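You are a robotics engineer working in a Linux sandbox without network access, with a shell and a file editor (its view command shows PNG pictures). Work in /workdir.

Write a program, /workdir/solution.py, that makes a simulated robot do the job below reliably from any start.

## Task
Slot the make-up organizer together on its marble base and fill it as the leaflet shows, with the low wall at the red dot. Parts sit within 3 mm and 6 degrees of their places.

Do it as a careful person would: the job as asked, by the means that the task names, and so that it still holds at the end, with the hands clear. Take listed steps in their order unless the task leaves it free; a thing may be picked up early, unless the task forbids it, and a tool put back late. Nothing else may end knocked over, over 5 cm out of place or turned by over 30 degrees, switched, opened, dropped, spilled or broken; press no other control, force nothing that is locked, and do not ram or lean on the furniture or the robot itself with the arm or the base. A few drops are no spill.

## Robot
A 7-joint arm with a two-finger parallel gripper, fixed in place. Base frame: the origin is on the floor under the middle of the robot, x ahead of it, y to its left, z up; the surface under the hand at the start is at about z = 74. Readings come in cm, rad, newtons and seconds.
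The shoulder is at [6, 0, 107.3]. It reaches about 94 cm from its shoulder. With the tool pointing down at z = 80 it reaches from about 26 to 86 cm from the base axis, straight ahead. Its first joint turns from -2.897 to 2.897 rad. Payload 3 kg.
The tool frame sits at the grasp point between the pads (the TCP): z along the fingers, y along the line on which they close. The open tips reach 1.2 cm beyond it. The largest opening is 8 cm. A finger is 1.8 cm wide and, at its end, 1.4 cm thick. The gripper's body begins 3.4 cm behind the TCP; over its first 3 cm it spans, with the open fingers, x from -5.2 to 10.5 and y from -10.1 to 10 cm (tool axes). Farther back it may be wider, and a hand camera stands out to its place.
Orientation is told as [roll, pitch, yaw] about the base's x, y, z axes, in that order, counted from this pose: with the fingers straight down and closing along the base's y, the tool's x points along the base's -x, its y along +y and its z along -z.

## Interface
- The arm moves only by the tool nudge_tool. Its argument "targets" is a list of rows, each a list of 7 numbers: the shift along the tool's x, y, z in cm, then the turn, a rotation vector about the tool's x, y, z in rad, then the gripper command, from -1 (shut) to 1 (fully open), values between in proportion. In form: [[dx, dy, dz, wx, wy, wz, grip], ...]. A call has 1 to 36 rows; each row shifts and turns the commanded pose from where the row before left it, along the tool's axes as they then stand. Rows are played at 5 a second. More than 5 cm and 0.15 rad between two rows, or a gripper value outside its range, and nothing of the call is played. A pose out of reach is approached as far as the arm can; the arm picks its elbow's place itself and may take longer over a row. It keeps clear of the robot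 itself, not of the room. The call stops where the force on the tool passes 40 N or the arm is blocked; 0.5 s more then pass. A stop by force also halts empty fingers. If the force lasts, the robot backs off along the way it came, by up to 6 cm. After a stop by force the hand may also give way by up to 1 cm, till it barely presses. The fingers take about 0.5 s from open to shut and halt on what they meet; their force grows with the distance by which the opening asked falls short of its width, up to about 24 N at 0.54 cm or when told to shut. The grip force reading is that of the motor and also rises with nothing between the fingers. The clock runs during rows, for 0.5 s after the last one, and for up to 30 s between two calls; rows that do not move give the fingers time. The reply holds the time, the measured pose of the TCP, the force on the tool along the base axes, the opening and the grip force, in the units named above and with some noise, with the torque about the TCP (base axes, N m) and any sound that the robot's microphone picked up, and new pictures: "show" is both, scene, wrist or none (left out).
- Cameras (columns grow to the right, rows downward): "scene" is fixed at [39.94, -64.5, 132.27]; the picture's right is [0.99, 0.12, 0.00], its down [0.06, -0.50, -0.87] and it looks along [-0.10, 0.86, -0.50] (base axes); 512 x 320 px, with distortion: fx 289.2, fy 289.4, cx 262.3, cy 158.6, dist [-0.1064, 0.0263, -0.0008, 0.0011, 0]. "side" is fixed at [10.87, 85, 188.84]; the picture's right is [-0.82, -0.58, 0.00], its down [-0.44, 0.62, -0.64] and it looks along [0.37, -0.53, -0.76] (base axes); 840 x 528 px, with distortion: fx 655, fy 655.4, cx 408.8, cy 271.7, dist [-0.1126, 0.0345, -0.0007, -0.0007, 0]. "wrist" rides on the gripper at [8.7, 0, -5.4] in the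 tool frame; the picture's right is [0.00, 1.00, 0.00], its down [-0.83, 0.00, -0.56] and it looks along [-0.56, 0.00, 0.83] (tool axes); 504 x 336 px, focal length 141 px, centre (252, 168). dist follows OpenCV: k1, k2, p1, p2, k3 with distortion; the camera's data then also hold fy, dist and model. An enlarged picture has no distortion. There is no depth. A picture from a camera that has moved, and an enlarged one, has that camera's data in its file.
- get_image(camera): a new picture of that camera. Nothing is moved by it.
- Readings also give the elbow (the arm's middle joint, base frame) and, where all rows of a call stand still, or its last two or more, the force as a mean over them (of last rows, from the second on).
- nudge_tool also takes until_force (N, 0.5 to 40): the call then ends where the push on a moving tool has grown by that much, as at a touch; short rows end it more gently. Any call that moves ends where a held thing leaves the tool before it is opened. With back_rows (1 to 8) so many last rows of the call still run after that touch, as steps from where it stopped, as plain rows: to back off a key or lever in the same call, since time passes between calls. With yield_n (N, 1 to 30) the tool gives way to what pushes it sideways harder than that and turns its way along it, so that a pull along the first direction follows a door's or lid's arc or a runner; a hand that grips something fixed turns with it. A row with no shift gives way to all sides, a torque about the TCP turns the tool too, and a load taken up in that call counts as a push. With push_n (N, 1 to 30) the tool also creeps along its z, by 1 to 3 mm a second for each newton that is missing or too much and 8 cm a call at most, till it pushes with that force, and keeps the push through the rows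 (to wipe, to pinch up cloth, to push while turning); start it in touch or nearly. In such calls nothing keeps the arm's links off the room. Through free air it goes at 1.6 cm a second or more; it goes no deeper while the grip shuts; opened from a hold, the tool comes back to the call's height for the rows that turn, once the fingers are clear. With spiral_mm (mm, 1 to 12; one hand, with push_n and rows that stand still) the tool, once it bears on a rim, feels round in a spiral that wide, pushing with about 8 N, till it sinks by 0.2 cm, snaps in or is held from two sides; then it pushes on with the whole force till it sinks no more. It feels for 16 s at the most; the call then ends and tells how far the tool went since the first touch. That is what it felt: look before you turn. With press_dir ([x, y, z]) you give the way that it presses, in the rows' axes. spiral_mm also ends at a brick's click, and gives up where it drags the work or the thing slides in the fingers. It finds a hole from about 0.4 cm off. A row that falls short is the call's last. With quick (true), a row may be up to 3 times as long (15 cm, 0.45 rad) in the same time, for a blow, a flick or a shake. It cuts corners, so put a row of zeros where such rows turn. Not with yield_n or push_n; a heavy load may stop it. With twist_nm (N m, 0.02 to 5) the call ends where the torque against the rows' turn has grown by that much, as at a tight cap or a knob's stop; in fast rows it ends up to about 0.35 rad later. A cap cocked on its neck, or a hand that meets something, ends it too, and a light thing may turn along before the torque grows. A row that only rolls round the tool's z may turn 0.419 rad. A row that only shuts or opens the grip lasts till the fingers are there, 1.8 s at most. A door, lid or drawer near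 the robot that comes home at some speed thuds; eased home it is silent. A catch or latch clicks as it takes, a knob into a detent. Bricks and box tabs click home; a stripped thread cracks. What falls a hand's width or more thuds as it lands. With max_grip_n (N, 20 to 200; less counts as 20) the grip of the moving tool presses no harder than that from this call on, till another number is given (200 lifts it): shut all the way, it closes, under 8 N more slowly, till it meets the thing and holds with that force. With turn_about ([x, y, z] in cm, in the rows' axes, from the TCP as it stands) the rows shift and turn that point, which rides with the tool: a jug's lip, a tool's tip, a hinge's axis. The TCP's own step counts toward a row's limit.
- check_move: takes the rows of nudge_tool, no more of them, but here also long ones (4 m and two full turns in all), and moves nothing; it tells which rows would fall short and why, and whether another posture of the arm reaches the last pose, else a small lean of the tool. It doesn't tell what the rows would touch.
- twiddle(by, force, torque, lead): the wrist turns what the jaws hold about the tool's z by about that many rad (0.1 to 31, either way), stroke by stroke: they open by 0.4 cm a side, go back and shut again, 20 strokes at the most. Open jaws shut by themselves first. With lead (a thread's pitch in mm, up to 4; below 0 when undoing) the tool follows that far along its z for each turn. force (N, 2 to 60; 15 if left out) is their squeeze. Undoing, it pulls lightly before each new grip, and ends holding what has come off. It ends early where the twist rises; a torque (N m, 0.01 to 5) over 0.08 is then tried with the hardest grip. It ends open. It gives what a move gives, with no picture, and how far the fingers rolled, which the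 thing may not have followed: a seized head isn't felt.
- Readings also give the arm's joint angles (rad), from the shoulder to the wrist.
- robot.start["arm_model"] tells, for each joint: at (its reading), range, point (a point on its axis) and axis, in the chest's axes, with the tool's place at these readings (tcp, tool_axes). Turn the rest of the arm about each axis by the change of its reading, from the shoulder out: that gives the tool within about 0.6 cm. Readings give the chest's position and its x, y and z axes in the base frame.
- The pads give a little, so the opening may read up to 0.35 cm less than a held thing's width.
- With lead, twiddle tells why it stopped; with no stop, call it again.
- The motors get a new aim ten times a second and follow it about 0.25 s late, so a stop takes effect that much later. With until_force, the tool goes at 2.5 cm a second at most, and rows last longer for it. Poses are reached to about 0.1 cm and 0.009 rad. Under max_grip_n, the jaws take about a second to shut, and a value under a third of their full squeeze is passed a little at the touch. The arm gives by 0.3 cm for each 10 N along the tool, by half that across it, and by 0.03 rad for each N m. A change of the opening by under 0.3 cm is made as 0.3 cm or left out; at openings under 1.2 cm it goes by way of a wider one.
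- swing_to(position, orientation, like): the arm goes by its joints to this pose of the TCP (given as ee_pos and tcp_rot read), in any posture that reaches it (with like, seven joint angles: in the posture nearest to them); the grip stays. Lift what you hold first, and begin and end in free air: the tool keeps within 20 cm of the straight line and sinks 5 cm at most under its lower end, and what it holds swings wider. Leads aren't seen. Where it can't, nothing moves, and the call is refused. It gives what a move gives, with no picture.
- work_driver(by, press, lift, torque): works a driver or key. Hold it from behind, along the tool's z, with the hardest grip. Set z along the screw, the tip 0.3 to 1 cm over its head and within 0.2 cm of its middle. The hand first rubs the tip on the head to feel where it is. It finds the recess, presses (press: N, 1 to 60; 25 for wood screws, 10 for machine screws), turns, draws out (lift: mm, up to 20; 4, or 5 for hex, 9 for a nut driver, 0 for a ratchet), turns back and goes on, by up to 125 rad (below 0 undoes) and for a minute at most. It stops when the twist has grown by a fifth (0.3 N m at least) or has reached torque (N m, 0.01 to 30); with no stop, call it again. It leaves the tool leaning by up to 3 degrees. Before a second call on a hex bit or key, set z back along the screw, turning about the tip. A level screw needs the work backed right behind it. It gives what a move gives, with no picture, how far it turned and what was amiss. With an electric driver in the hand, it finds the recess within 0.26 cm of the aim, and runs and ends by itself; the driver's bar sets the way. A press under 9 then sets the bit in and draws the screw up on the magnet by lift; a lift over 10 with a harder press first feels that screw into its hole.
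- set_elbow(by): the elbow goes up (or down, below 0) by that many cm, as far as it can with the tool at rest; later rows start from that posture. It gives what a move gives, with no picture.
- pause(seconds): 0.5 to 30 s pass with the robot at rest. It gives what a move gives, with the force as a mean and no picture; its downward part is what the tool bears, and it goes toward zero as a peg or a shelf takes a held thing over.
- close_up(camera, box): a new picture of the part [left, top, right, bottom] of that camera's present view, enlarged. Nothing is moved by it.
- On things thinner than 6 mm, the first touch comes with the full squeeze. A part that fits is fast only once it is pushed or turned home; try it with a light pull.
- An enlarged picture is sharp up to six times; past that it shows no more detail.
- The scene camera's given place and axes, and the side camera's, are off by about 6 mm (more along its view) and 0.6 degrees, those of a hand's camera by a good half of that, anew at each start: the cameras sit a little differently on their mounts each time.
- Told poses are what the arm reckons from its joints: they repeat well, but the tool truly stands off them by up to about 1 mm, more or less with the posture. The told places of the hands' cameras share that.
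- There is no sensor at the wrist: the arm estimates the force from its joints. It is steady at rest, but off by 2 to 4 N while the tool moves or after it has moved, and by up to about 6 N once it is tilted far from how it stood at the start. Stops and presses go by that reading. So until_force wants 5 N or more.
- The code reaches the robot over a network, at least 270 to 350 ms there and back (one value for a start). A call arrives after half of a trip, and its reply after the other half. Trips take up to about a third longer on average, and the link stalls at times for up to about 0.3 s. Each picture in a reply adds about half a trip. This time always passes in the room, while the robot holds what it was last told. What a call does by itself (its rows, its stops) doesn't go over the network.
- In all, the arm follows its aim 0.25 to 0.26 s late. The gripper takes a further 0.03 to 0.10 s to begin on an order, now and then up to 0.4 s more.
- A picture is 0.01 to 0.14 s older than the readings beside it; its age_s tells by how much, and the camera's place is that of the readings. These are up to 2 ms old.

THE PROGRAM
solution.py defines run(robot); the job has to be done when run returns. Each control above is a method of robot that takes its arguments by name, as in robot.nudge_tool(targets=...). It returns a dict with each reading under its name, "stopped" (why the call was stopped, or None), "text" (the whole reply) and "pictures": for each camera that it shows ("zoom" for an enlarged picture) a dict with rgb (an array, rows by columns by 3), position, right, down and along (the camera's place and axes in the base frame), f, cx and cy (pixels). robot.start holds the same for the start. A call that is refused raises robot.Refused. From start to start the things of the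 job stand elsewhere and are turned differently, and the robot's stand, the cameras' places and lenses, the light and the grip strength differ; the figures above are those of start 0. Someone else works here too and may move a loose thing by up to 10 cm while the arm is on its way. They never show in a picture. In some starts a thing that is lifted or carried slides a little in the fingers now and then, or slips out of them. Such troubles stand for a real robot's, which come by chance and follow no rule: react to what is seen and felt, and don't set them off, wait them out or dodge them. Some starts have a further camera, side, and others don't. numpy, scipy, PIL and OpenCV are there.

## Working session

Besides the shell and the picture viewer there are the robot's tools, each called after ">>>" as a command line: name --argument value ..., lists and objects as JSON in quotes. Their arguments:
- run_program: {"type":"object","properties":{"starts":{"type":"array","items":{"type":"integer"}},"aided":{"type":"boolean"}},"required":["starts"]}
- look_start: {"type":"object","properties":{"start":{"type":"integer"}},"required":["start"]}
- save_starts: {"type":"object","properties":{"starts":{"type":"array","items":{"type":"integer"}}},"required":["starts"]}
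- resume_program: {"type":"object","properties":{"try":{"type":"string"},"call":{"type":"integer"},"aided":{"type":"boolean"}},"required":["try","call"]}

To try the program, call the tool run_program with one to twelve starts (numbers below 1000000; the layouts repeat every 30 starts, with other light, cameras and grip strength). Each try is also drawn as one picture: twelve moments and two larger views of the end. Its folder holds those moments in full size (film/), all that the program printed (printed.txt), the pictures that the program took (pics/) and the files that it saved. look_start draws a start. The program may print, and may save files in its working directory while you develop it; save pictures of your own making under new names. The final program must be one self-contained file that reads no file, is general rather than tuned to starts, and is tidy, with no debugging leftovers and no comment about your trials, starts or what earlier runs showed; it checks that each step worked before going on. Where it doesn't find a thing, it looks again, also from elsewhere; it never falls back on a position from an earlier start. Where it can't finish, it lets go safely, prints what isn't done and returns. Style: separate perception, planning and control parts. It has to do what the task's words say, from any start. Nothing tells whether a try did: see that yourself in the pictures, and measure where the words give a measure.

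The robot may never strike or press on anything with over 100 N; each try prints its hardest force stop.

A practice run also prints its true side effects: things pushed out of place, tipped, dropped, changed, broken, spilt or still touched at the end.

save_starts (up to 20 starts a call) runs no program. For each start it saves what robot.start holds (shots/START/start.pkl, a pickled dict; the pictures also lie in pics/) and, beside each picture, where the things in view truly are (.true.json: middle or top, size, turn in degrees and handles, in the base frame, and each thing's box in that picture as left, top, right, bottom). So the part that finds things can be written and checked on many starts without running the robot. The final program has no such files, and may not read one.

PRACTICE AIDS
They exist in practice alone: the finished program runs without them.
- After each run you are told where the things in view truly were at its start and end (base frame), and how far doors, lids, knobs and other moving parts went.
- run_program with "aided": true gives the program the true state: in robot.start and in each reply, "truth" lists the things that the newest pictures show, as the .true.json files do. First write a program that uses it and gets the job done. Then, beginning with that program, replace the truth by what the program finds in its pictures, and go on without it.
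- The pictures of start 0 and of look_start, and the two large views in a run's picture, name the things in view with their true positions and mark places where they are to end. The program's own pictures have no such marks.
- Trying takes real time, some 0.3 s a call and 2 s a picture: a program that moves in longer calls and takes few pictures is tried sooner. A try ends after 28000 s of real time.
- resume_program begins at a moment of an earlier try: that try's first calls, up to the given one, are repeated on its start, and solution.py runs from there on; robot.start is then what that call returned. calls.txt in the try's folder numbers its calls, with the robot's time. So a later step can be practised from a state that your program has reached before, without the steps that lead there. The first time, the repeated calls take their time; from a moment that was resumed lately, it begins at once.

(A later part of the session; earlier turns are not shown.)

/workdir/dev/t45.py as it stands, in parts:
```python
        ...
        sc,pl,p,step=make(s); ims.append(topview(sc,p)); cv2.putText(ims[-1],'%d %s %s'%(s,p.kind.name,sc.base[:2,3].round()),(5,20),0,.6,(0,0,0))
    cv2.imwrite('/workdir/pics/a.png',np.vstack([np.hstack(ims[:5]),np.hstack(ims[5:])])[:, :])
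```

>>> run_program --starts '[210,211,212,213,214,215,216,217,218,219,220,221]'

```text
start 210: the program ran to its end; ended at 1382 s after 845 calls; force stops 0; side effects: none; picture: runs/022_start210/film.png
truly, at the start (base frame, cm): low white wall middle [68.9, 47.0, 77.0], turned -90.0 degrees; medium white wall middle [73.1, 47.0, 77.7], turned -90.0 degrees; tall white wall middle [77.3, 47.0, 78.4], turned -90.0 degrees; sloped pink wall middle [64.7, 47.0, 78.2], turned -90.0 degrees; sloped pink wall middle [60.5, 47.0, 78.2], turned -90.0 degrees; sloped pink wall middle [56.3, 47.0, 78.2], turned -90.0 degrees; sloped pink wall middle [52.1, 47.0, 78.2], turned -90.0 degrees; dark brush holder middle [30.7, 3.0, 77.7], turned 90.0 degrees; dark brush holder middle [52.0, -1.5, 78.5], turned -32.0 degrees; square foundation bottle middle [87.8, -22.6, 79.6], turned -171.0 degrees; pale lipstick holder middle [75.9, 32.7, 77.5], turned 101.0 degrees; pale lipstick holder middle [70.0, -17.3, 77.5], turned 106.0 degrees; pale lipstick holder middle [91.5, -6.9, 76.7], turned 68.0 degrees; square red lipstick middle [50.0, 20.4, 78.5], turned 156.0 degrees; square orange lipstick middle [43.1, 15.3, 77.7], turned -59.0 degrees; square purple lipstick middle [75.1, 10.7, 78.5], turned -143.0 degrees
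truly, at the end (base frame, cm): low white wall middle [58.3, 21.0, 77.7], turned 90.0 degrees; medium white wall middle [63.8, 21.0, 78.4], turned -90.0 degrees; tall white wall middle [69.3, 20.9, 79.1], turned -90.0 degrees; sloped pink wall middle [63.8, 29.3, 79.7], turned -1.0 degrees; sloped pink wall middle [63.8, 23.7, 79.7], turned 0.0 degrees; sloped pink wall middle [63.8, 18.2, 79.7], turned 0.0 degrees; sloped pink wall middle [63.8, 12.7, 79.7], turned 0.0 degrees; dark brush holder middle [66.5, 26.4, 80.3], turned 0.0 degrees; dark brush holder middle [66.6, 15.5, 80.3], turned 180.0 degrees; square foundation bottle middle [66.6, 21.0, 82.2], turned 0.0 degrees; pale lipstick holder middle [61.1, 15.4, 79.3], turned 90.0 degrees; pale lipstick holder middle [61.1, 26.6, 79.3], turned 90.0 degrees; pale lipstick holder middle [61.1, 20.9, 79.3], turned 0.0 degrees; square red lipstick middle [61.1, 26.6, 82.7], turned 0.0 degrees; square orange lipstick middle [61.2, 21.0, 82.7], turned -90.0 degrees; square purple lipstick middle [61.1, 15.4, 82.7], turned 90.0 degrees
The organizer is assembled and filled.

start 211: the program ran to its end; ended at 1620 s after 978 calls; force stops 0; side effects: none; picture: runs/022_start211/film.png
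truly, at the start (base frame, cm): low white wall middle [68.9, 27.0, 77.0], turned -90.0 degrees; medium white wall middle [73.1, 27.0, 77.7], turned -90.0 degrees; tall white wall middle [77.3, 27.0, 78.4], turned -90.0 degrees; sloped pink wall middle [64.7, 27.0, 78.2], turned -90.0 degrees; sloped pink wall middle [60.5, 27.0, 78.2], turned -90.0 degrees; sloped pink wall middle [56.3, 27.0, 78.2], turned -90.0 degrees; sloped pink wall middle [52.1, 27.0, 78.2], turned -90.0 degrees; dark brush holder middle [45.2, 12.4, 77.7], turned -139.0 degrees; dark brush holder middle [89.3, -26.9, 77.7], turned -123.0 degrees; square foundation bottle middle [34.9, -11.5, 79.6], turned -52.0 degrees; pale lipstick holder middle [46.8, -37.4, 77.1], turned -115.0 degrees; pale lipstick holder middle [67.2, -26.6, 77.5], turned 108.0 degrees; pale lipstick holder middle [69.3, -43.4, 76.7], turned -5.0 degrees; square red lipstick middle [75.6, -13.4, 78.5], turned -10.0 degrees; square orange lipstick middle [59.5, -47.3, 77.7], turned -59.0 degrees; square purple lipstick middle [76.0, -5.3, 78.5], turned -103.0 degrees
truly, at the end (base frame, cm): low white wall middle [58.2, 1.1, 77.7], turned 90.0 degrees; medium white wall middle [63.8, 1.1, 78.4], turned 90.0 degrees; tall white wall middle [69.2, 1.1, 79.1], turned 90.0 degrees; sloped pink wall middle [63.8, 9.4, 79.7], turned 0.0 degrees; sloped pink wall middle [63.8, 3.8, 79.7], turned 0.0 degrees; sloped pink wall middle [63.7, -1.6, 79.7], turned 0.0 degrees; sloped pink wall middle [63.7, -7.1, 79.7], turned 0.0 degrees; dark brush holder middle [66.4, 6.5, 80.3], turned 0.0 degrees; dark brush holder middle [66.5, -4.3, 80.3], turned -90.0 degrees; square foundation bottle middle [66.4, 1.2, 82.2], turned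 90.0 degrees; pale lipstick holder middle [61.1, 6.5, 79.3], turned 90.0 degrees; pale lipstick holder middle [61.1, -4.4, 79.3], turned 0.0 degrees; pale lipstick holder middle [61.1, 1.1, 79.3], turned -180.0 degrees; square red lipstick middle [61.2, 6.6, 82.7], turned 0.0 degrees; square orange lipstick middle [61.0, 1.0, 82.7], turned 91.0 degrees; square purple lipstick middle [61.1, -4.5, 82.7], turned 90.0 degrees
252 the medium wall slipped out of the fingers
545 the pink wall slipped out of the fingers
655 the pink wall slipped out of the fingers
1343 the orange lipstick slipped out of the fingers
The organizer is assembled and filled.

start 212: the program ran to its end; ended at 1434 s after 934 calls; force stops 0; side effects: none; picture: runs/022_start212/film.png
truly, at the start (base frame, cm): low white wall middle [73.9, 42.0, 77.0], turned -90.0 degrees; medium white wall middle [78.1, 42.0, 77.7], turned -90.0 degrees; tall white wall middle [82.3, 42.0, 78.4], turned -90.0 degrees; sloped pink wall middle [69.7, 42.0, 78.2], turned -90.0 degrees; sloped pink wall middle [65.5, 42.0, 78.2], turned -90.0 degrees; sloped pink wall middle [61.3, 42.0, 78.2], turned -90.0 degrees; sloped pink wall middle [57.1, 42.0, 78.2], turned -90.0 degrees; dark brush holder middle [84.3, -29.3, 77.7], turned 0.0 degrees; dark brush holder middle [81.6, -0.2, 78.5], turned -152.0 degrees; square foundation bottle middle [80.9, 15.2, 80.4], turned -92.0 degrees; pale lipstick holder middle [43.7, 28.3, 76.7], turned -84.0 degrees; pale lipstick holder middle [56.6, -28.2, 76.7], turned -124.0 degrees; pale lipstick holder middle [72.4, -18.7, 77.5], turned 73.0 degrees; square red lipstick middle [56.1, -20.9, 78.5], turned 131.0 degrees; square orange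 lipstick middle [74.5, -26.1, 77.7], turned 175.0 degrees; square purple lipstick middle [48.9, -7.4, 75.0], turned 107.0 degrees
truly, at the end (base frame, cm): low white wall middle [63.2, 16.0, 77.7], turned -90.0 degrees; medium white wall middle [68.7, 16.0, 78.4], turned -90.0 degrees; tall white wall middle [74.2, 16.0, 79.1], turned -90.0 degrees; sloped pink wall middle [68.7, 24.3, 79.7], turned 0.0 degrees; sloped pink wall middle [68.7, 18.7, 79.7], turned 0.0 degrees; sloped pink wall middle [68.7, 13.2, 79.7], turned 0.0 degrees; sloped pink wall middle [68.7, 7.7, 79.7], turned 0.0 degrees; dark brush holder middle [71.5, 10.4, 80.3], turned 0.0 degrees; dark brush holder middle [71.3, 21.5, 80.3], turned -90.0 degrees; square foundation bottle middle [71.5, 16.0, 82.2], turned 180.0 degrees; pale lipstick holder middle [65.9, 21.5, 79.3], turned 90.0 degrees; pale lipstick holder middle [66.0, 10.4, 79.3], turned 180.0 degrees; pale lipstick holder middle [65.9, 16.0, 79.3], turned 90.0 degrees; square red lipstick middle [66.0, 21.5, 82.7], turned 90.0 degrees; square orange lipstick middle [65.9, 16.0, 82.7], turned 90.0 degrees; square purple lipstick middle [66.0, 10.3, 82.7], turned -1.0 degrees
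The organizer is assembled and filled.

start 213: the program ran to its end; ended at 1268 s after 784 calls; force stops 0; side effects: none; picture: runs/022_start213/film.png
truly, at the start (base frame, cm): low white wall middle [73.9, 47.0, 77.0], turned -90.0 degrees; medium white wall middle [78.1, 47.0, 77.7], turned -90.0 degrees; tall white wall middle [82.3, 47.0, 78.4], turned -90.0 degrees; sloped pink wall middle [69.7, 47.0, 78.2], turned -90.0 degrees; sloped pink wall middle [65.5, 47.0, 78.2], turned -90.0 degrees; sloped pink wall middle [61.3, 47.0, 78.2], turned -90.0 degrees; sloped pink wall middle [57.1, 47.0, 78.2], turned -90.0 degrees; dark brush holder middle [79.6, -25.0, 77.7], turned -129.0 degrees; dark brush holder middle [81.5, 1.9, 78.5], turned 101.0 degrees; square foundation bottle middle [44.3, -7.6, 79.6], turned 6.0 degrees; pale lipstick holder middle [56.2, 20.2, 77.5], turned 66.0 degrees; pale lipstick holder middle [41.3, 14.7, 76.7], turned -77.0 degrees; pale lipstick holder middle [62.8, -4.3, 77.5], turned -111.0 degrees; square red lipstick middle [46.0, 8.3, 77.7], turned -23.0 degrees; square orange lipstick middle [50.5, 0.2, 75.0], turned 89.0 degrees; square purple lipstick middle [64.5, 6.4, 78.5], turned -44.0 degrees
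truly, at the end (base frame, cm): low white wall middle [63.2, 21.0, 77.7], turned 90.0 degrees; medium white wall middle [68.7, 21.0, 78.4], turned -90.0 degrees; tall white wall middle [74.2, 21.0, 79.1], turned -90.0 degrees; sloped pink wall middle [68.7, 29.2, 79.7], turned 0.0 degrees; sloped pink wall middle [68.7, 23.8, 79.7], turned 0.0 degrees; sloped pink wall middle [68.7, 18.2, 79.7], turned 0.0 degrees; sloped pink wall middle [68.7, 12.7, 79.7], turned 0.0 degrees; dark brush holder middle [71.5, 15.4, 80.3], turned 180.0 degrees; dark brush holder middle [71.5, 26.5, 80.3], turned -180.0 degrees; square foundation bottle middle [71.4, 21.0, 82.2], turned 90.0 degrees; pale lipstick holder middle [66.0, 15.5, 79.3], turned 179.0 degrees; pale lipstick holder middle [66.1, 26.5, 79.3], turned -90.0 degrees; pale lipstick holder middle [66.1, 21.1, 79.3], turned 0.0 degrees; square red lipstick middle [66.1, 26.5, 82.7], turned 0.0 degrees; square orange lipstick middle [66.1, 21.1, 82.7], turned -90.0 degrees; square purple lipstick middle [66.0, 15.5, 82.7], turned 89.0 degrees
424 the pink wall slipped out of the fingers
The organizer is assembled and filled.

start 214: the program ran to its end; ended at 1471 s after 854 calls; force stops 0; side effects: none; picture: runs/022_start214/film.png
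truly, at the start (base frame, cm): low white wall middle [68.9, 32.0, 77.0], turned -90.0 degrees; medium white wall middle [73.1, 32.0, 77.7], turned -90.0 degrees; tall white wall middle [77.3, 32.0, 78.4], turned -90.0 degrees; sloped pink wall middle [64.7, 32.0, 78.2], turned -90.0 degrees; sloped pink wall middle [60.5, 32.0, 78.2], turned -90.0 degrees; sloped pink wall middle [56.3, 32.0, 78.2], turned -90.0 degrees; sloped pink wall middle [52.1, 32.0, 78.2], turned -90.0 degrees; dark brush holder middle [89.8, -25.7, 77.7], turned -59.0 degrees; dark brush holder middle [59.5, -26.9, 78.5], turned 10.0 degrees; square foundation bottle middle [46.8, -31.6, 80.1], turned -42.0 degrees; pale lipstick holder middle [44.4, 12.2, 76.7], turned 125.0 degrees; pale lipstick holder middle [67.9, -9.6, 77.5], turned 94.0 degrees; pale lipstick holder middle [72.3, -32.9, 77.5], turned -81.0 degrees; square red lipstick middle [72.5, -26.3, 78.5], turned -128.0 degrees; square orange lipstick middle [45.1, -23.7, 75.0], turned -76.0 degrees; square purple lipstick middle [40.0, -8.0, 77.7], turned -173.0 degrees
truly, at the end (base frame, cm): low white wall middle [58.3, 6.1, 77.7], turned -90.0 degrees; medium white wall middle [63.8, 6.0, 78.4], turned -90.0 degrees; tall white wall middle [69.3, 6.0, 79.1], turned -90.0 degrees; sloped pink wall middle [63.8, 14.3, 79.7], turned 0.0 degrees; sloped pink wall middle [63.8, 8.7, 79.7], turned 0.0 degrees; sloped pink wall middle [63.8, 3.3, 79.7], turned 0.0 degrees; sloped pink wall middle [63.8, -2.3, 79.7], turned 0.0 degrees; dark brush holder middle [66.5, 0.5, 80.3], turned 1.0 degrees; dark brush holder middle [66.6, 11.3, 80.3], turned 180.0 degrees; square foundation bottle middle [66.5, 6.1, 82.2], turned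 180.0 degrees; pale lipstick holder middle [61.1, 6.0, 79.3], turned -89.0 degrees; pale lipstick holder middle [60.9, 11.6, 79.3], turned 0.0 degrees; pale lipstick holder middle [61.0, 0.5, 79.3], turned 0.0 degrees; square red lipstick middle [60.9, 11.7, 82.7], turned 90.0 degrees; square orange lipstick middle [61.1, 6.1, 82.7], turned -179.0 degrees; square purple lipstick middle [61.0, 0.5, 82.7], turned 0.0 degrees
724 the teal brush could not be gripped
939 the pale holder seems to have been moved
The organizer is assembled and filled.

start 215: the program ran to its end; ended at 1263 s after 780 calls; force stops 0; side effects: none; picture: runs/022_start215/film.png
truly, at the start (base frame, cm): low white wall middle [68.9, 47.0, 77.0], turned -90.0 degrees; medium white wall middle [73.1, 47.0, 77.7], turned -90.0 degrees; tall white wall middle [77.3, 47.0, 78.4], turned -90.0 degrees; sloped pink wall middle [64.7, 47.0, 78.2], turned -90.0 degrees; sloped pink wall middle [60.5, 47.0, 78.2], turned -90.0 degrees; sloped pink wall middle [56.3, 47.0, 78.2], turned -90.0 degrees; sloped pink wall middle [52.1, 47.0, 78.2], turned -90.0 degrees; dark brush holder middle [39.7, 1.9, 77.7], turned -126.0 degrees; dark brush holder middle [75.8, -21.2, 78.1], turned 128.0 degrees; square foundation bottle middle [50.7, -27.6, 76.4], turned 11.0 degrees; pale lipstick holder middle [63.0, -5.9, 77.5], turned -102.0 degrees; pale lipstick holder middle [59.0, -24.5, 76.7], turned 47.0 degrees; pale lipstick holder middle [88.0, -7.0, 76.7], turned 31.0 degrees; square red lipstick middle [72.3, -10.1, 78.5], turned 139.0 degrees; square orange lipstick middle [75.5, 7.6, 78.5], turned -50.0 degrees; square purple lipstick middle [49.8, 22.7, 78.5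], turned -113.0 degrees
truly, at the end (base frame, cm): low white wall middle [58.2, 20.9, 77.7], turned -90.0 degrees; medium white wall middle [63.7, 21.0, 78.4], turned -90.0 degrees; tall white wall middle [69.2, 21.0, 79.1], turned -90.0 degrees; sloped pink wall middle [63.7, 29.3, 79.7], turned 0.0 degrees; sloped pink wall middle [63.7, 23.7, 79.7], turned 0.0 degrees; sloped pink wall middle [63.7, 18.2, 79.7], turned 0.0 degrees; sloped pink wall middle [63.7, 12.7, 79.7], turned 0.0 degrees; dark brush holder middle [66.4, 26.4, 80.3], turned -90.0 degrees; dark brush holder middle [66.5, 15.5, 80.3], turned -180.0 degrees; square foundation bottle middle [66.5, 21.0, 82.2], turned -180.0 degrees; pale lipstick holder middle [61.0, 26.5, 79.3], turned 91.0 degrees; pale lipstick holder middle [61.1, 21.0, 79.3], turned -90.0 degrees; pale lipstick holder middle [61.0, 15.4, 79.3], turned 0.0 degrees; square red lipstick middle [61.0, 26.5, 82.7], turned 91.0 degrees; square orange lipstick middle [61.1, 21.0, 82.7], turned 180.0 degrees; square purple lipstick middle [61.1, 15.5, 82.7], turned -90.0 degrees
805 the pale holder could not be gripped
The organizer is assembled and filled.

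start 216: the program ran to its end; ended at 1493 s after 902 calls; force stops 0; side effects: none; picture: runs/022_start216/film.png
truly, at the start (base frame, cm): low white wall middle [73.9, 32.0, 77.0], turned -90.0 degrees; medium white wall middle [78.1, 32.0, 77.7], turned -90.0 degrees; tall white wall middle [82.3, 32.0, 78.4], turned -90.0 degrees; sloped pink wall middle [69.7, 32.0, 78.2], turned -90.0 degrees; sloped pink wall middle [65.5, 32.0, 78.2], turned -90.0 degrees; sloped pink wall middle [61.3, 32.0, 78.2], turned -90.0 degrees; sloped pink wall middle [57.1, 32.0, 78.2], turned -90.0 degrees; dark brush holder middle [69.2, -38.0, 77.7], turned 156.0 degrees; dark brush holder middle [41.3, -0.9, 77.7], turned 61.0 degrees; square foundation bottle middle [82.6, -43.4, 76.4], turned -95.0 degrees; pale lipstick holder middle [69.9, -21.1, 77.5], turned -173.0 degrees; pale lipstick holder middle [63.0, -22.1, 77.5], turned 6.0 degrees; pale lipstick holder middle [53.3, -0.7, 77.4], turned -65.0 degrees; square red lipstick middle [56.8, -30.9, 78.5], turned 93.0 degrees; square orange lipstick middle [55.8, -22.7, 78.5], turned -20.0 degrees; square purple lipstick middle [91.2, -22.9, 77.7], turned 122.0 degrees
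truly, at the end (base frame, cm): low white wall middle [63.2, 5.9, 77.7], turned -90.0 degrees; medium white wall middle [68.7, 5.9, 78.4], turned -90.0 degrees; tall white wall middle [74.2, 5.9, 79.1], turned -90.0 degrees; sloped pink wall middle [68.7, 14.1, 79.7], turned 0.0 degrees; sloped pink wall middle [68.7, 8.7, 79.7], turned 0.0 degrees; sloped pink wall middle [68.7, 3.1, 79.7], turned 0.0 degrees; sloped pink wall middle [68.7, -2.4, 79.7], turned 0.0 degrees; dark brush holder middle [71.5, 0.4, 80.3], turned -90.0 degrees; dark brush holder middle [71.5, 11.4, 80.3], turned -90.0 degrees; square foundation bottle middle [71.4, 5.9, 82.2], turned -89.0 degrees; pale lipstick holder middle [66.0, 5.8, 79.3], turned 0.0 degrees; pale lipstick holder middle [66.0, 0.5, 79.3], turned -180.0 degrees; pale lipstick holder middle [66.0, 11.4, 79.3], turned 90.0 degrees; square red lipstick middle [66.0, 11.4, 82.7], turned 0.0 degrees; square orange lipstick middle [65.9, 5.7, 82.7], turned 180.0 degrees; square purple lipstick middle [66.0, 0.4, 82.7], turned -90.0 degrees
The organizer is assembled and filled.

start 217: the program ran to its end; ended at 1312 s after 788 calls; force stops 0; side effects: none; picture: runs/022_start217/film.png
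truly, at the start (base frame, cm): low white wall middle [68.9, 37.0, 77.0], turned -90.0 degrees; medium white wall middle [73.1, 37.0, 77.7], turned -90.0 degrees; tall white wall middle [77.3, 37.0, 78.4], turned -90.0 degrees; sloped pink wall middle [64.7, 37.0, 78.2], turned -90.0 degrees; sloped pink wall middle [60.5, 37.0, 78.2], turned -90.0 degrees; sloped pink wall middle [56.3, 37.0, 78.2], turned -90.0 degrees; sloped pink wall middle [52.1, 37.0, 78.2], turned -90.0 degrees; dark brush holder middle [88.6, -17.3, 77.7], turned -169.0 degrees; dark brush holder middle [88.9, -27.0, 77.7], turned 12.0 degrees; square foundation bottle middle [62.8, -22.3, 80.4], turned 76.0 degrees; pale lipstick holder middle [41.6, -4.1, 76.7], turned -118.0 degrees; pale lipstick holder middle [54.2, -11.3, 77.5], turned -104.0 degrees; pale lipstick holder middle [56.6, -30.2, 77.1], turned 105.0 degrees; square red lipstick middle [62.8, -3.5, 78.5], turned -169.0 degrees; square orange lipstick middle [34.4, -25.1, 77.7], turned -32.0 degrees; square purple lipstick middle [67.3, -33.0, 77.7], turned -36.0 degrees
truly, at the end (base frame, cm): low white wall middle [58.2, 11.0, 77.7], turned -90.0 degrees; medium white wall middle [63.7, 11.0, 78.4], turned -90.0 degrees; tall white wall middle [69.2, 11.0, 79.1], turned -90.0 degrees; sloped pink wall middle [63.7, 19.3, 79.7], turned 0.0 degrees; sloped pink wall middle [63.7, 13.8, 79.7], turned 0.0 degrees; sloped pink wall middle [63.7, 8.3, 79.7], turned 0.0 degrees; sloped pink wall middle [63.8, 2.7, 79.7], turned 0.0 degrees; dark brush holder middle [66.6, 16.6, 80.3], turned -180.0 degrees; dark brush holder middle [66.6, 5.5, 80.3], turned 1.0 degrees; square foundation bottle middle [66.5, 11.1, 82.2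], turned -90.0 degrees; pale lipstick holder middle [61.0, 16.5, 79.3], turned 91.0 degrees; pale lipstick holder middle [61.1, 5.5, 79.3], turned 90.0 degrees; pale lipstick holder middle [60.9, 11.0, 79.3], turned -90.0 degrees; square red lipstick middle [61.0, 16.6, 82.7], turned 90.0 degrees; square orange lipstick middle [60.9, 11.0, 82.7], turned 180.0 degrees; square purple lipstick middle [61.1, 5.6, 82.7], turned -180.0 degrees
627 the dark holder slipped out of the fingers
The organizer is assembled and filled.

start 218: the program ran to its end; ended at 1316 s after 798 calls; force stops 0; side effects: none; picture: runs/022_start218/film.png
truly, at the start (base frame, cm): low white wall middle [68.9, 32.0, 77.0], turned -90.0 degrees; medium white wall middle [73.1, 32.0, 77.7], turned -90.0 degrees; tall white wall middle [77.3, 32.0, 78.4], turned -90.0 degrees; sloped pink wall middle [64.7, 32.0, 78.2], turned -90.0 degrees; sloped pink wall middle [60.5, 32.0, 78.2], turned -90.0 degrees; sloped pink wall middle [56.3, 32.0, 78.2], turned -90.0 degrees; sloped pink wall middle [52.1, 32.0, 78.2], turned -90.0 degrees; dark brush holder middle [76.9, -8.3, 78.5], turned 103.0 degrees; dark brush holder middle [69.6, -31.0, 78.5], turned 152.0 degrees; square foundation bottle middle [58.8, -40.4, 79.6], turned -57.0 degrees; pale lipstick holder middle [50.4, -24.5, 77.5], turned 40.0 degrees; pale lipstick holder middle [45.0, -3.3, 76.7], turned -34.0 degrees; pale lipstick holder middle [70.4, -20.2, 77.5], turned 80.0 degrees; square red lipstick middle [65.2, -18.4, 78.5], turned 1.0 degrees; square orange lipstick middle [44.6, 16.2, 77.7], turned -107.0 degrees; square purple lipstick middle [63.4, -24.8, 78.5], turned -100.0 degrees
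truly, at the end (base frame, cm): low white wall middle [58.2, 5.9, 77.7], turned -90.0 degrees; medium white wall middle [63.7, 5.9, 78.4], turned -90.0 degrees; tall white wall middle [69.2, 5.9, 79.1], turned -90.0 degrees; sloped pink wall middle [63.7, 14.1, 79.7], turned 0.0 degrees; sloped pink wall middle [63.7, 8.6, 79.7], turned 0.0 degrees; sloped pink wall middle [63.6, 3.1, 79.7], turned 0.0 degrees; sloped pink wall middle [63.6, -2.3, 79.7], turned 0.0 degrees; dark brush holder middle [66.4, 0.4, 80.3], turned -90.0 degrees; dark brush holder middle [66.4, 11.5, 80.3], turned 90.0 degrees; square foundation bottle middle [66.5, 5.9, 82.2], turned 90.0 degrees; pale lipstick holder middle [60.9, 0.4, 79.3], turned 90.0 degrees; pale lipstick holder middle [61.0, 11.4, 79.3], turned 180.0 degrees; pale lipstick holder middle [61.0, 5.8, 79.3], turned 90.0 degrees; square red lipstick middle [61.0, 11.3, 82.7], turned 180.0 degrees; square orange lipstick middle [61.0, 5.8, 82.7], turned -90.0 degrees; square purple lipstick middle [60.9, 0.4, 82.7], turned -179.0 degrees
1159 the yellow brush has shifted too far in the fingers
The organizer is assembled and filled.

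start 219: the program ran to its end; ended at 1499 s after 867 calls; force stops 0; side effects: none; picture: runs/022_start219/film.png
truly, at the start (base frame, cm): low white wall middle [73.9, 42.0, 77.0], turned -90.0 degrees; medium white wall middle [78.1, 42.0, 77.7], turned -90.0 degrees; tall white wall middle [82.3, 42.0, 78.4], turned -90.0 degrees; sloped pink wall middle [69.7, 42.0, 78.2], turned -90.0 degrees; sloped pink wall middle [65.5, 42.0, 78.2], turned -90.0 degrees; sloped pink wall middle [61.3, 42.0, 78.2], turned -90.0 degrees; sloped pink wall middle [57.1, 42.0, 78.2], turned -90.0 degrees; dark brush holder middle [73.6, -30.4, 77.7], turned 155.0 degrees; dark brush holder middle [37.3, -0.2, 77.7], turned 107.0 degrees; square foundation bottle middle [45.1, -17.2, 76.4], turned -103.0 degrees; pale lipstick holder middle [91.7, -13.8, 76.7], turned -130.0 degrees; pale lipstick holder middle [54.3, 0.5, 77.5], turned -152.0 degrees; pale lipstick holder middle [75.3, -19.7, 77.5], turned -172.0 degrees; square red lipstick middle [56.8, 14.5, 78.5], turned -85.0 degrees; square orange lipstick middle [51.4, 24.9, 77.7], turned 102.0 degrees; square purple lipstick middle [47.1, 8.9, 77.7], turned 127.0 degrees
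truly, at the end (base frame, cm): low white wall middle [63.2, 16.1, 77.7], turned 90.0 degrees; medium white wall middle [68.7, 16.0, 78.4], turned -90.0 degrees; tall white wall middle [74.2, 16.0, 79.1], turned -90.0 degrees; sloped pink wall middle [68.8, 24.3, 79.7], turned 0.0 degrees; sloped pink wall middle [68.7, 18.8, 79.7], turned 0.0 degrees; sloped pink wall middle [68.7, 13.3, 79.7], turned 0.0 degrees; sloped pink wall middle [68.6, 7.7, 79.7], turned 0.0 degrees; dark brush holder middle [71.5, 10.4, 80.3], turned -180.0 degrees; dark brush holder middle [71.5, 21.5, 80.3], turned 180.0 degrees; square foundation bottle middle [71.4, 16.1, 82.2], turned -180.0 degrees; pale lipstick holder middle [66.0, 16.0, 79.3], turned 91.0 degrees; pale lipstick holder middle [66.0, 21.5, 79.3], turned 90.0 degrees; pale lipstick holder middle [66.0, 10.5, 79.3], turned 179.0 degrees; square red lipstick middle [66.0, 21.5, 82.7], turned -180.0 degrees; square orange lipstick middle [66.0, 16.0, 82.7], turned -89.0 degrees; square purple lipstick middle [66.0, 10.5, 82.7], turned 89.0 degrees
589 the dark holder could not be gripped
The organizer is assembled and filled.

start 220: the program ran to its end; ended at 1411 s after 877 calls; force stops 0; side effects: none; picture: runs/022_start220/film.png
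truly, at the start (base frame, cm): low white wall middle [73.9, 32.0, 77.0], turned -90.0 degrees; medium white wall middle [78.1, 32.0, 77.7], turned -90.0 degrees; tall white wall middle [82.3, 32.0, 78.4], turned -90.0 degrees; sloped pink wall middle [69.7, 32.0, 78.2], turned -90.0 degrees; sloped pink wall middle [65.5, 32.0, 78.2], turned -90.0 degrees; sloped pink wall middle [61.3, 32.0, 78.2], turned -90.0 degrees; sloped pink wall middle [57.1, 32.0, 78.2], turned -90.0 degrees; dark brush holder middle [46.7, -13.8, 77.7], turned 110.0 degrees; dark brush holder middle [81.5, -34.5, 78.3], turned 8.0 degrees; square foundation bottle middle [41.5, -1.8, 79.6], turned 115.0 degrees; pale lipstick holder middle [90.6, -27.2, 76.7], turned 5.0 degrees; pale lipstick holder middle [67.6, -28.7, 77.5], turned -127.0 degrees; pale lipstick holder middle [80.4, -10.3, 77.5], turned -81.0 degrees; square red lipstick middle [54.9, -2.9, 78.5], turned -4.0 degrees; square orange lipstick middle [57.6, -32.8, 78.5], turned -139.0 degrees; square purple lipstick middle [72.5, -17.9, 78.5], turned 117.0 degrees
truly, at the end (base frame, cm): low white wall middle [63.2, 5.9, 77.7], turned -90.0 degrees; medium white wall middle [68.7, 5.9, 78.4], turned -90.0 degrees; tall white wall middle [74.2, 5.9, 79.1], turned -90.0 degrees; sloped pink wall middle [68.7, 14.2, 79.7], turned 0.0 degrees; sloped pink wall middle [68.7, 8.7, 79.7], turned 0.0 degrees; sloped pink wall middle [68.7, 3.2, 79.7], turned 0.0 degrees; sloped pink wall middle [68.7, -2.4, 79.7], turned 0.0 degrees; dark brush holder middle [71.5, 11.5, 80.3], turned -90.0 degrees; dark brush holder middle [71.5, 0.3, 80.3], turned 0.0 degrees; square foundation bottle middle [71.4, 5.9, 82.2], turned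 0.0 degrees; pale lipstick holder middle [65.9, 6.0, 79.3], turned 0.0 degrees; pale lipstick holder middle [66.0, 11.5, 79.3], turned 0.0 degrees; pale lipstick holder middle [66.0, 0.4, 79.3], turned 0.0 degrees; square red lipstick middle [66.1, 11.5, 82.7], turned -90.0 degrees; square orange lipstick middle [65.9, 6.0, 82.7], turned 90.0 degrees; square purple lipstick middle [66.1, 0.3, 82.7], turned 91.0 degrees
624 the dark holder isn't as it was
766 the pale holder slipped out of the fingers
The organizer is assembled and filled.

start 221: the program ran to its end; ended at 1475 s after 865 calls; force stops 0; side effects: none; picture: runs/022_start221/film.png
truly, at the start (base frame, cm): low white wall middle [68.9, 32.0, 77.0], turned -90.0 degrees; medium white wall middle [73.1, 32.0, 77.7], turned -90.0 degrees; tall white wall middle [77.3, 32.0, 78.4], turned -90.0 degrees; sloped pink wall middle [64.7, 32.0, 78.2], turned -90.0 degrees; sloped pink wall middle [60.5, 32.0, 78.2], turned -90.0 degrees; sloped pink wall middle [56.3, 32.0, 78.2], turned -90.0 degrees; sloped pink wall middle [52.1, 32.0, 78.2], turned -90.0 degrees; dark brush holder middle [76.4, -34.5, 78.3], turned 35.0 degrees; dark brush holder middle [49.9, -4.1, 78.5], turned 70.0 degrees; square foundation bottle middle [73.0, -12.0, 80.4], turned -137.0 degrees; pale lipstick holder middle [50.0, -19.5, 77.5], turned 10.0 degrees; pale lipstick holder middle [37.2, -24.8, 76.7], turned 122.0 degrees; pale lipstick holder middle [66.9, -24.0, 77.5], turned -70.0 degrees; square red lipstick middle [88.1, -25.2, 77.7], turned 146.0 degrees; square orange lipstick middle [60.6, -17.8, 78.5], turned 89.0 degrees; square purple lipstick middle [49.4, 7.8, 78.5], turned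 85.0 degrees
truly, at the end (base frame, cm): low white wall middle [58.2, 5.9, 77.7], turned 90.0 degrees; medium white wall middle [63.7, 5.9, 78.4], turned -90.0 degrees; tall white wall middle [69.2, 5.9, 79.1], turned -90.0 degrees; sloped pink wall middle [63.7, 14.2, 79.7], turned 0.0 degrees; sloped pink wall middle [63.7, 8.7, 79.7], turned 0.0 degrees; sloped pink wall middle [63.7, 3.2, 79.7], turned 0.0 degrees; sloped pink wall middle [63.7, -2.3, 79.7], turned 0.0 degrees; dark brush holder middle [66.5, 0.4, 80.3], turned 90.0 degrees; dark brush holder middle [66.6, 11.5, 80.3], turned -90.0 degrees; square foundation bottle middle [66.5, 6.0, 82.2], turned 0.0 degrees; pale lipstick holder middle [61.1, 0.5, 79.3], turned -180.0 degrees; pale lipstick holder middle [61.0, 11.4, 79.3], turned 0.0 degrees; pale lipstick holder middle [61.1, 5.9, 79.3], turned 90.0 degrees; square red lipstick middle [61.0, 11.4, 82.7], turned 0.0 degrees; square orange lipstick middle [61.1, 5.9, 82.7], turned 90.0 degrees; square purple lipstick middle [61.0, 0.5, 82.7], turned -90.0 degrees
The organizer is assembled and filled.
```

```bash
cd /workdir; ls runs/022_start210 | grep -v "^[vd][0-9]" ; ls runs/022_start210/film; python3 -c "
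from PIL import Image
import glob
for f in sorted(glob.glob('runs/022_start210/film/*'))[-3:]+['runs/022_start210/film.png']: print(f,Image.open(f).size)"; du -sh runs; df -h /workdir | tail -1
```

```text
calls.txt
film
film.png
log.txt
pics
printed.txt
solution.py
00_0s.png
01_39s.png
02_76s.png
03_171s.png
04_238s.png
05_330s.png
06_456s.png
07_629s.png
08_820s.png
09_1013s.png
10_1184s.png
11_1382s.png
runs/022_start210/film/09_1013s.png (640, 400)
runs/022_start210/film/10_1184s.png (640, 400)
runs/022_start210/film/11_1382s.png (640, 400)
runs/022_start210/film.png (1280, 1000)
5.6G	runs
/dev/vda        252G  7.2G   74G   9% /
```

View /workdir/runs/022_start211/film.png

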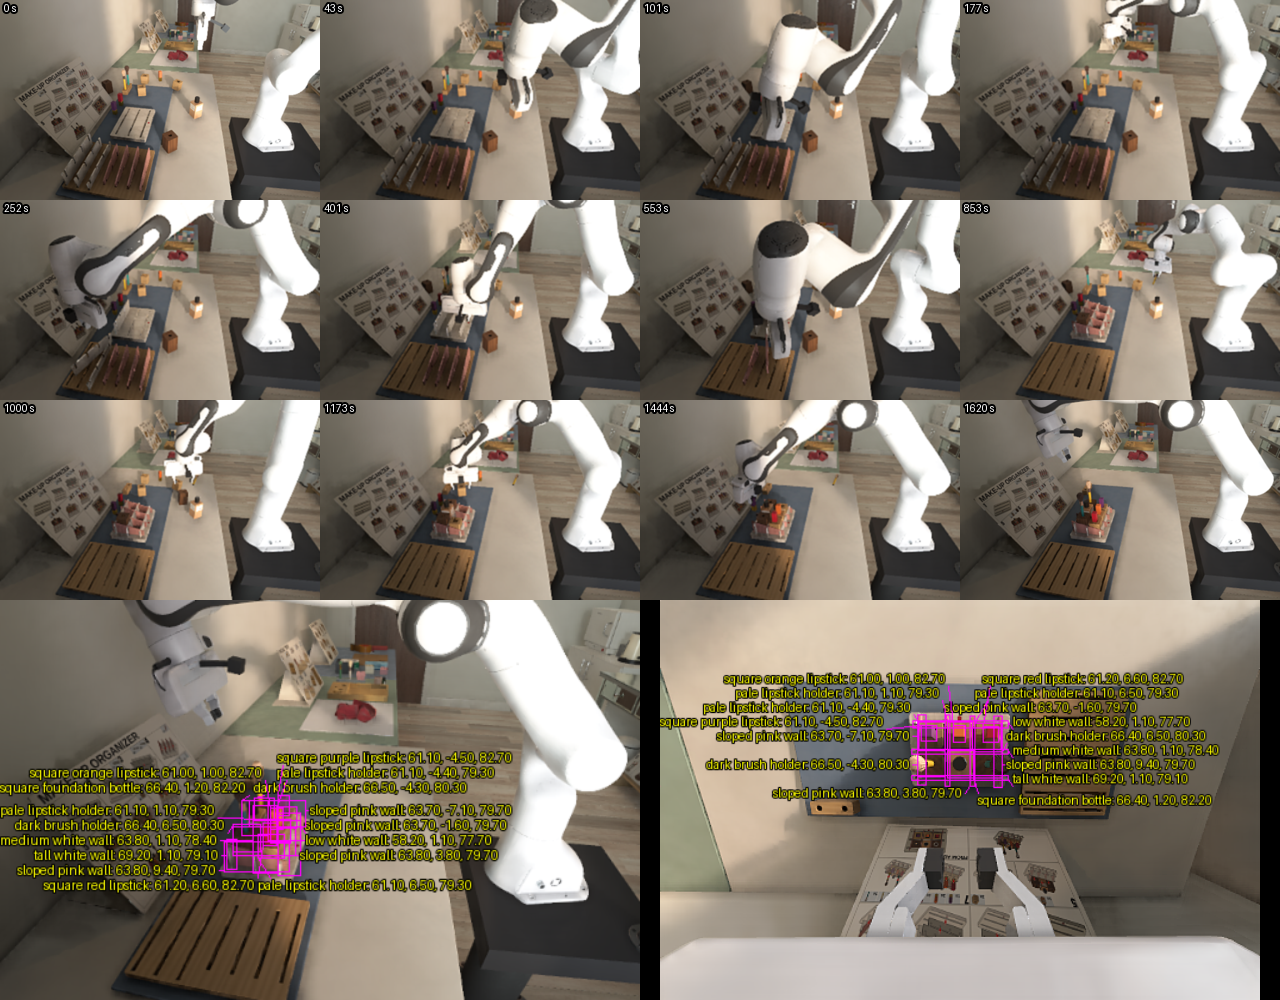

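```bash
cd /workdir; ls runs/022_start211/pics | tail -8; cat > dev/ends.py <<'EOF'
# montage of the final inspection pictures of a run + numeric check of the end state is done by eye
import sys,glob,cv2,numpy as np
out=[]
for d in sorted(glob.glob('/workdir/runs/%s_start*'%sys.argv[1]),key=lambda d:int(d.split('start')[1])):
    f=sorted(glob.glob(d+'/pics/*.png'),key=lambda f:int(f.split('/')[-1].split('_')[0]))[-3]
    im=cv2.imread(f); im=cv2.resize(im,(480,int(480*im.shape[0]/im.shape[1])),interpolation=cv2.INTER_AREA)
    t=np.zeros((400,480,3),np.uint8); t[:min(400,len(im))]=im[:400]; cv2.putText(t,d.split('_')[-1],(5,20),0,.7,(0,255,255),2); out.append(t)
while len(out)%4: out.append(out[0]*0)
cv2.imwrite('/workdir/pics/a.png',np.vstack([np.hstack(out[i:i+4]) for i in range(0,len(out),4)]))
EOF
python3 dev/ends.py 022
```

```text
972_zoom.json
972_zoom.png
991_zoom.json
991_zoom.png
995_zoom.json
995_zoom.png
996_zoom.json
996_zoom.png
```

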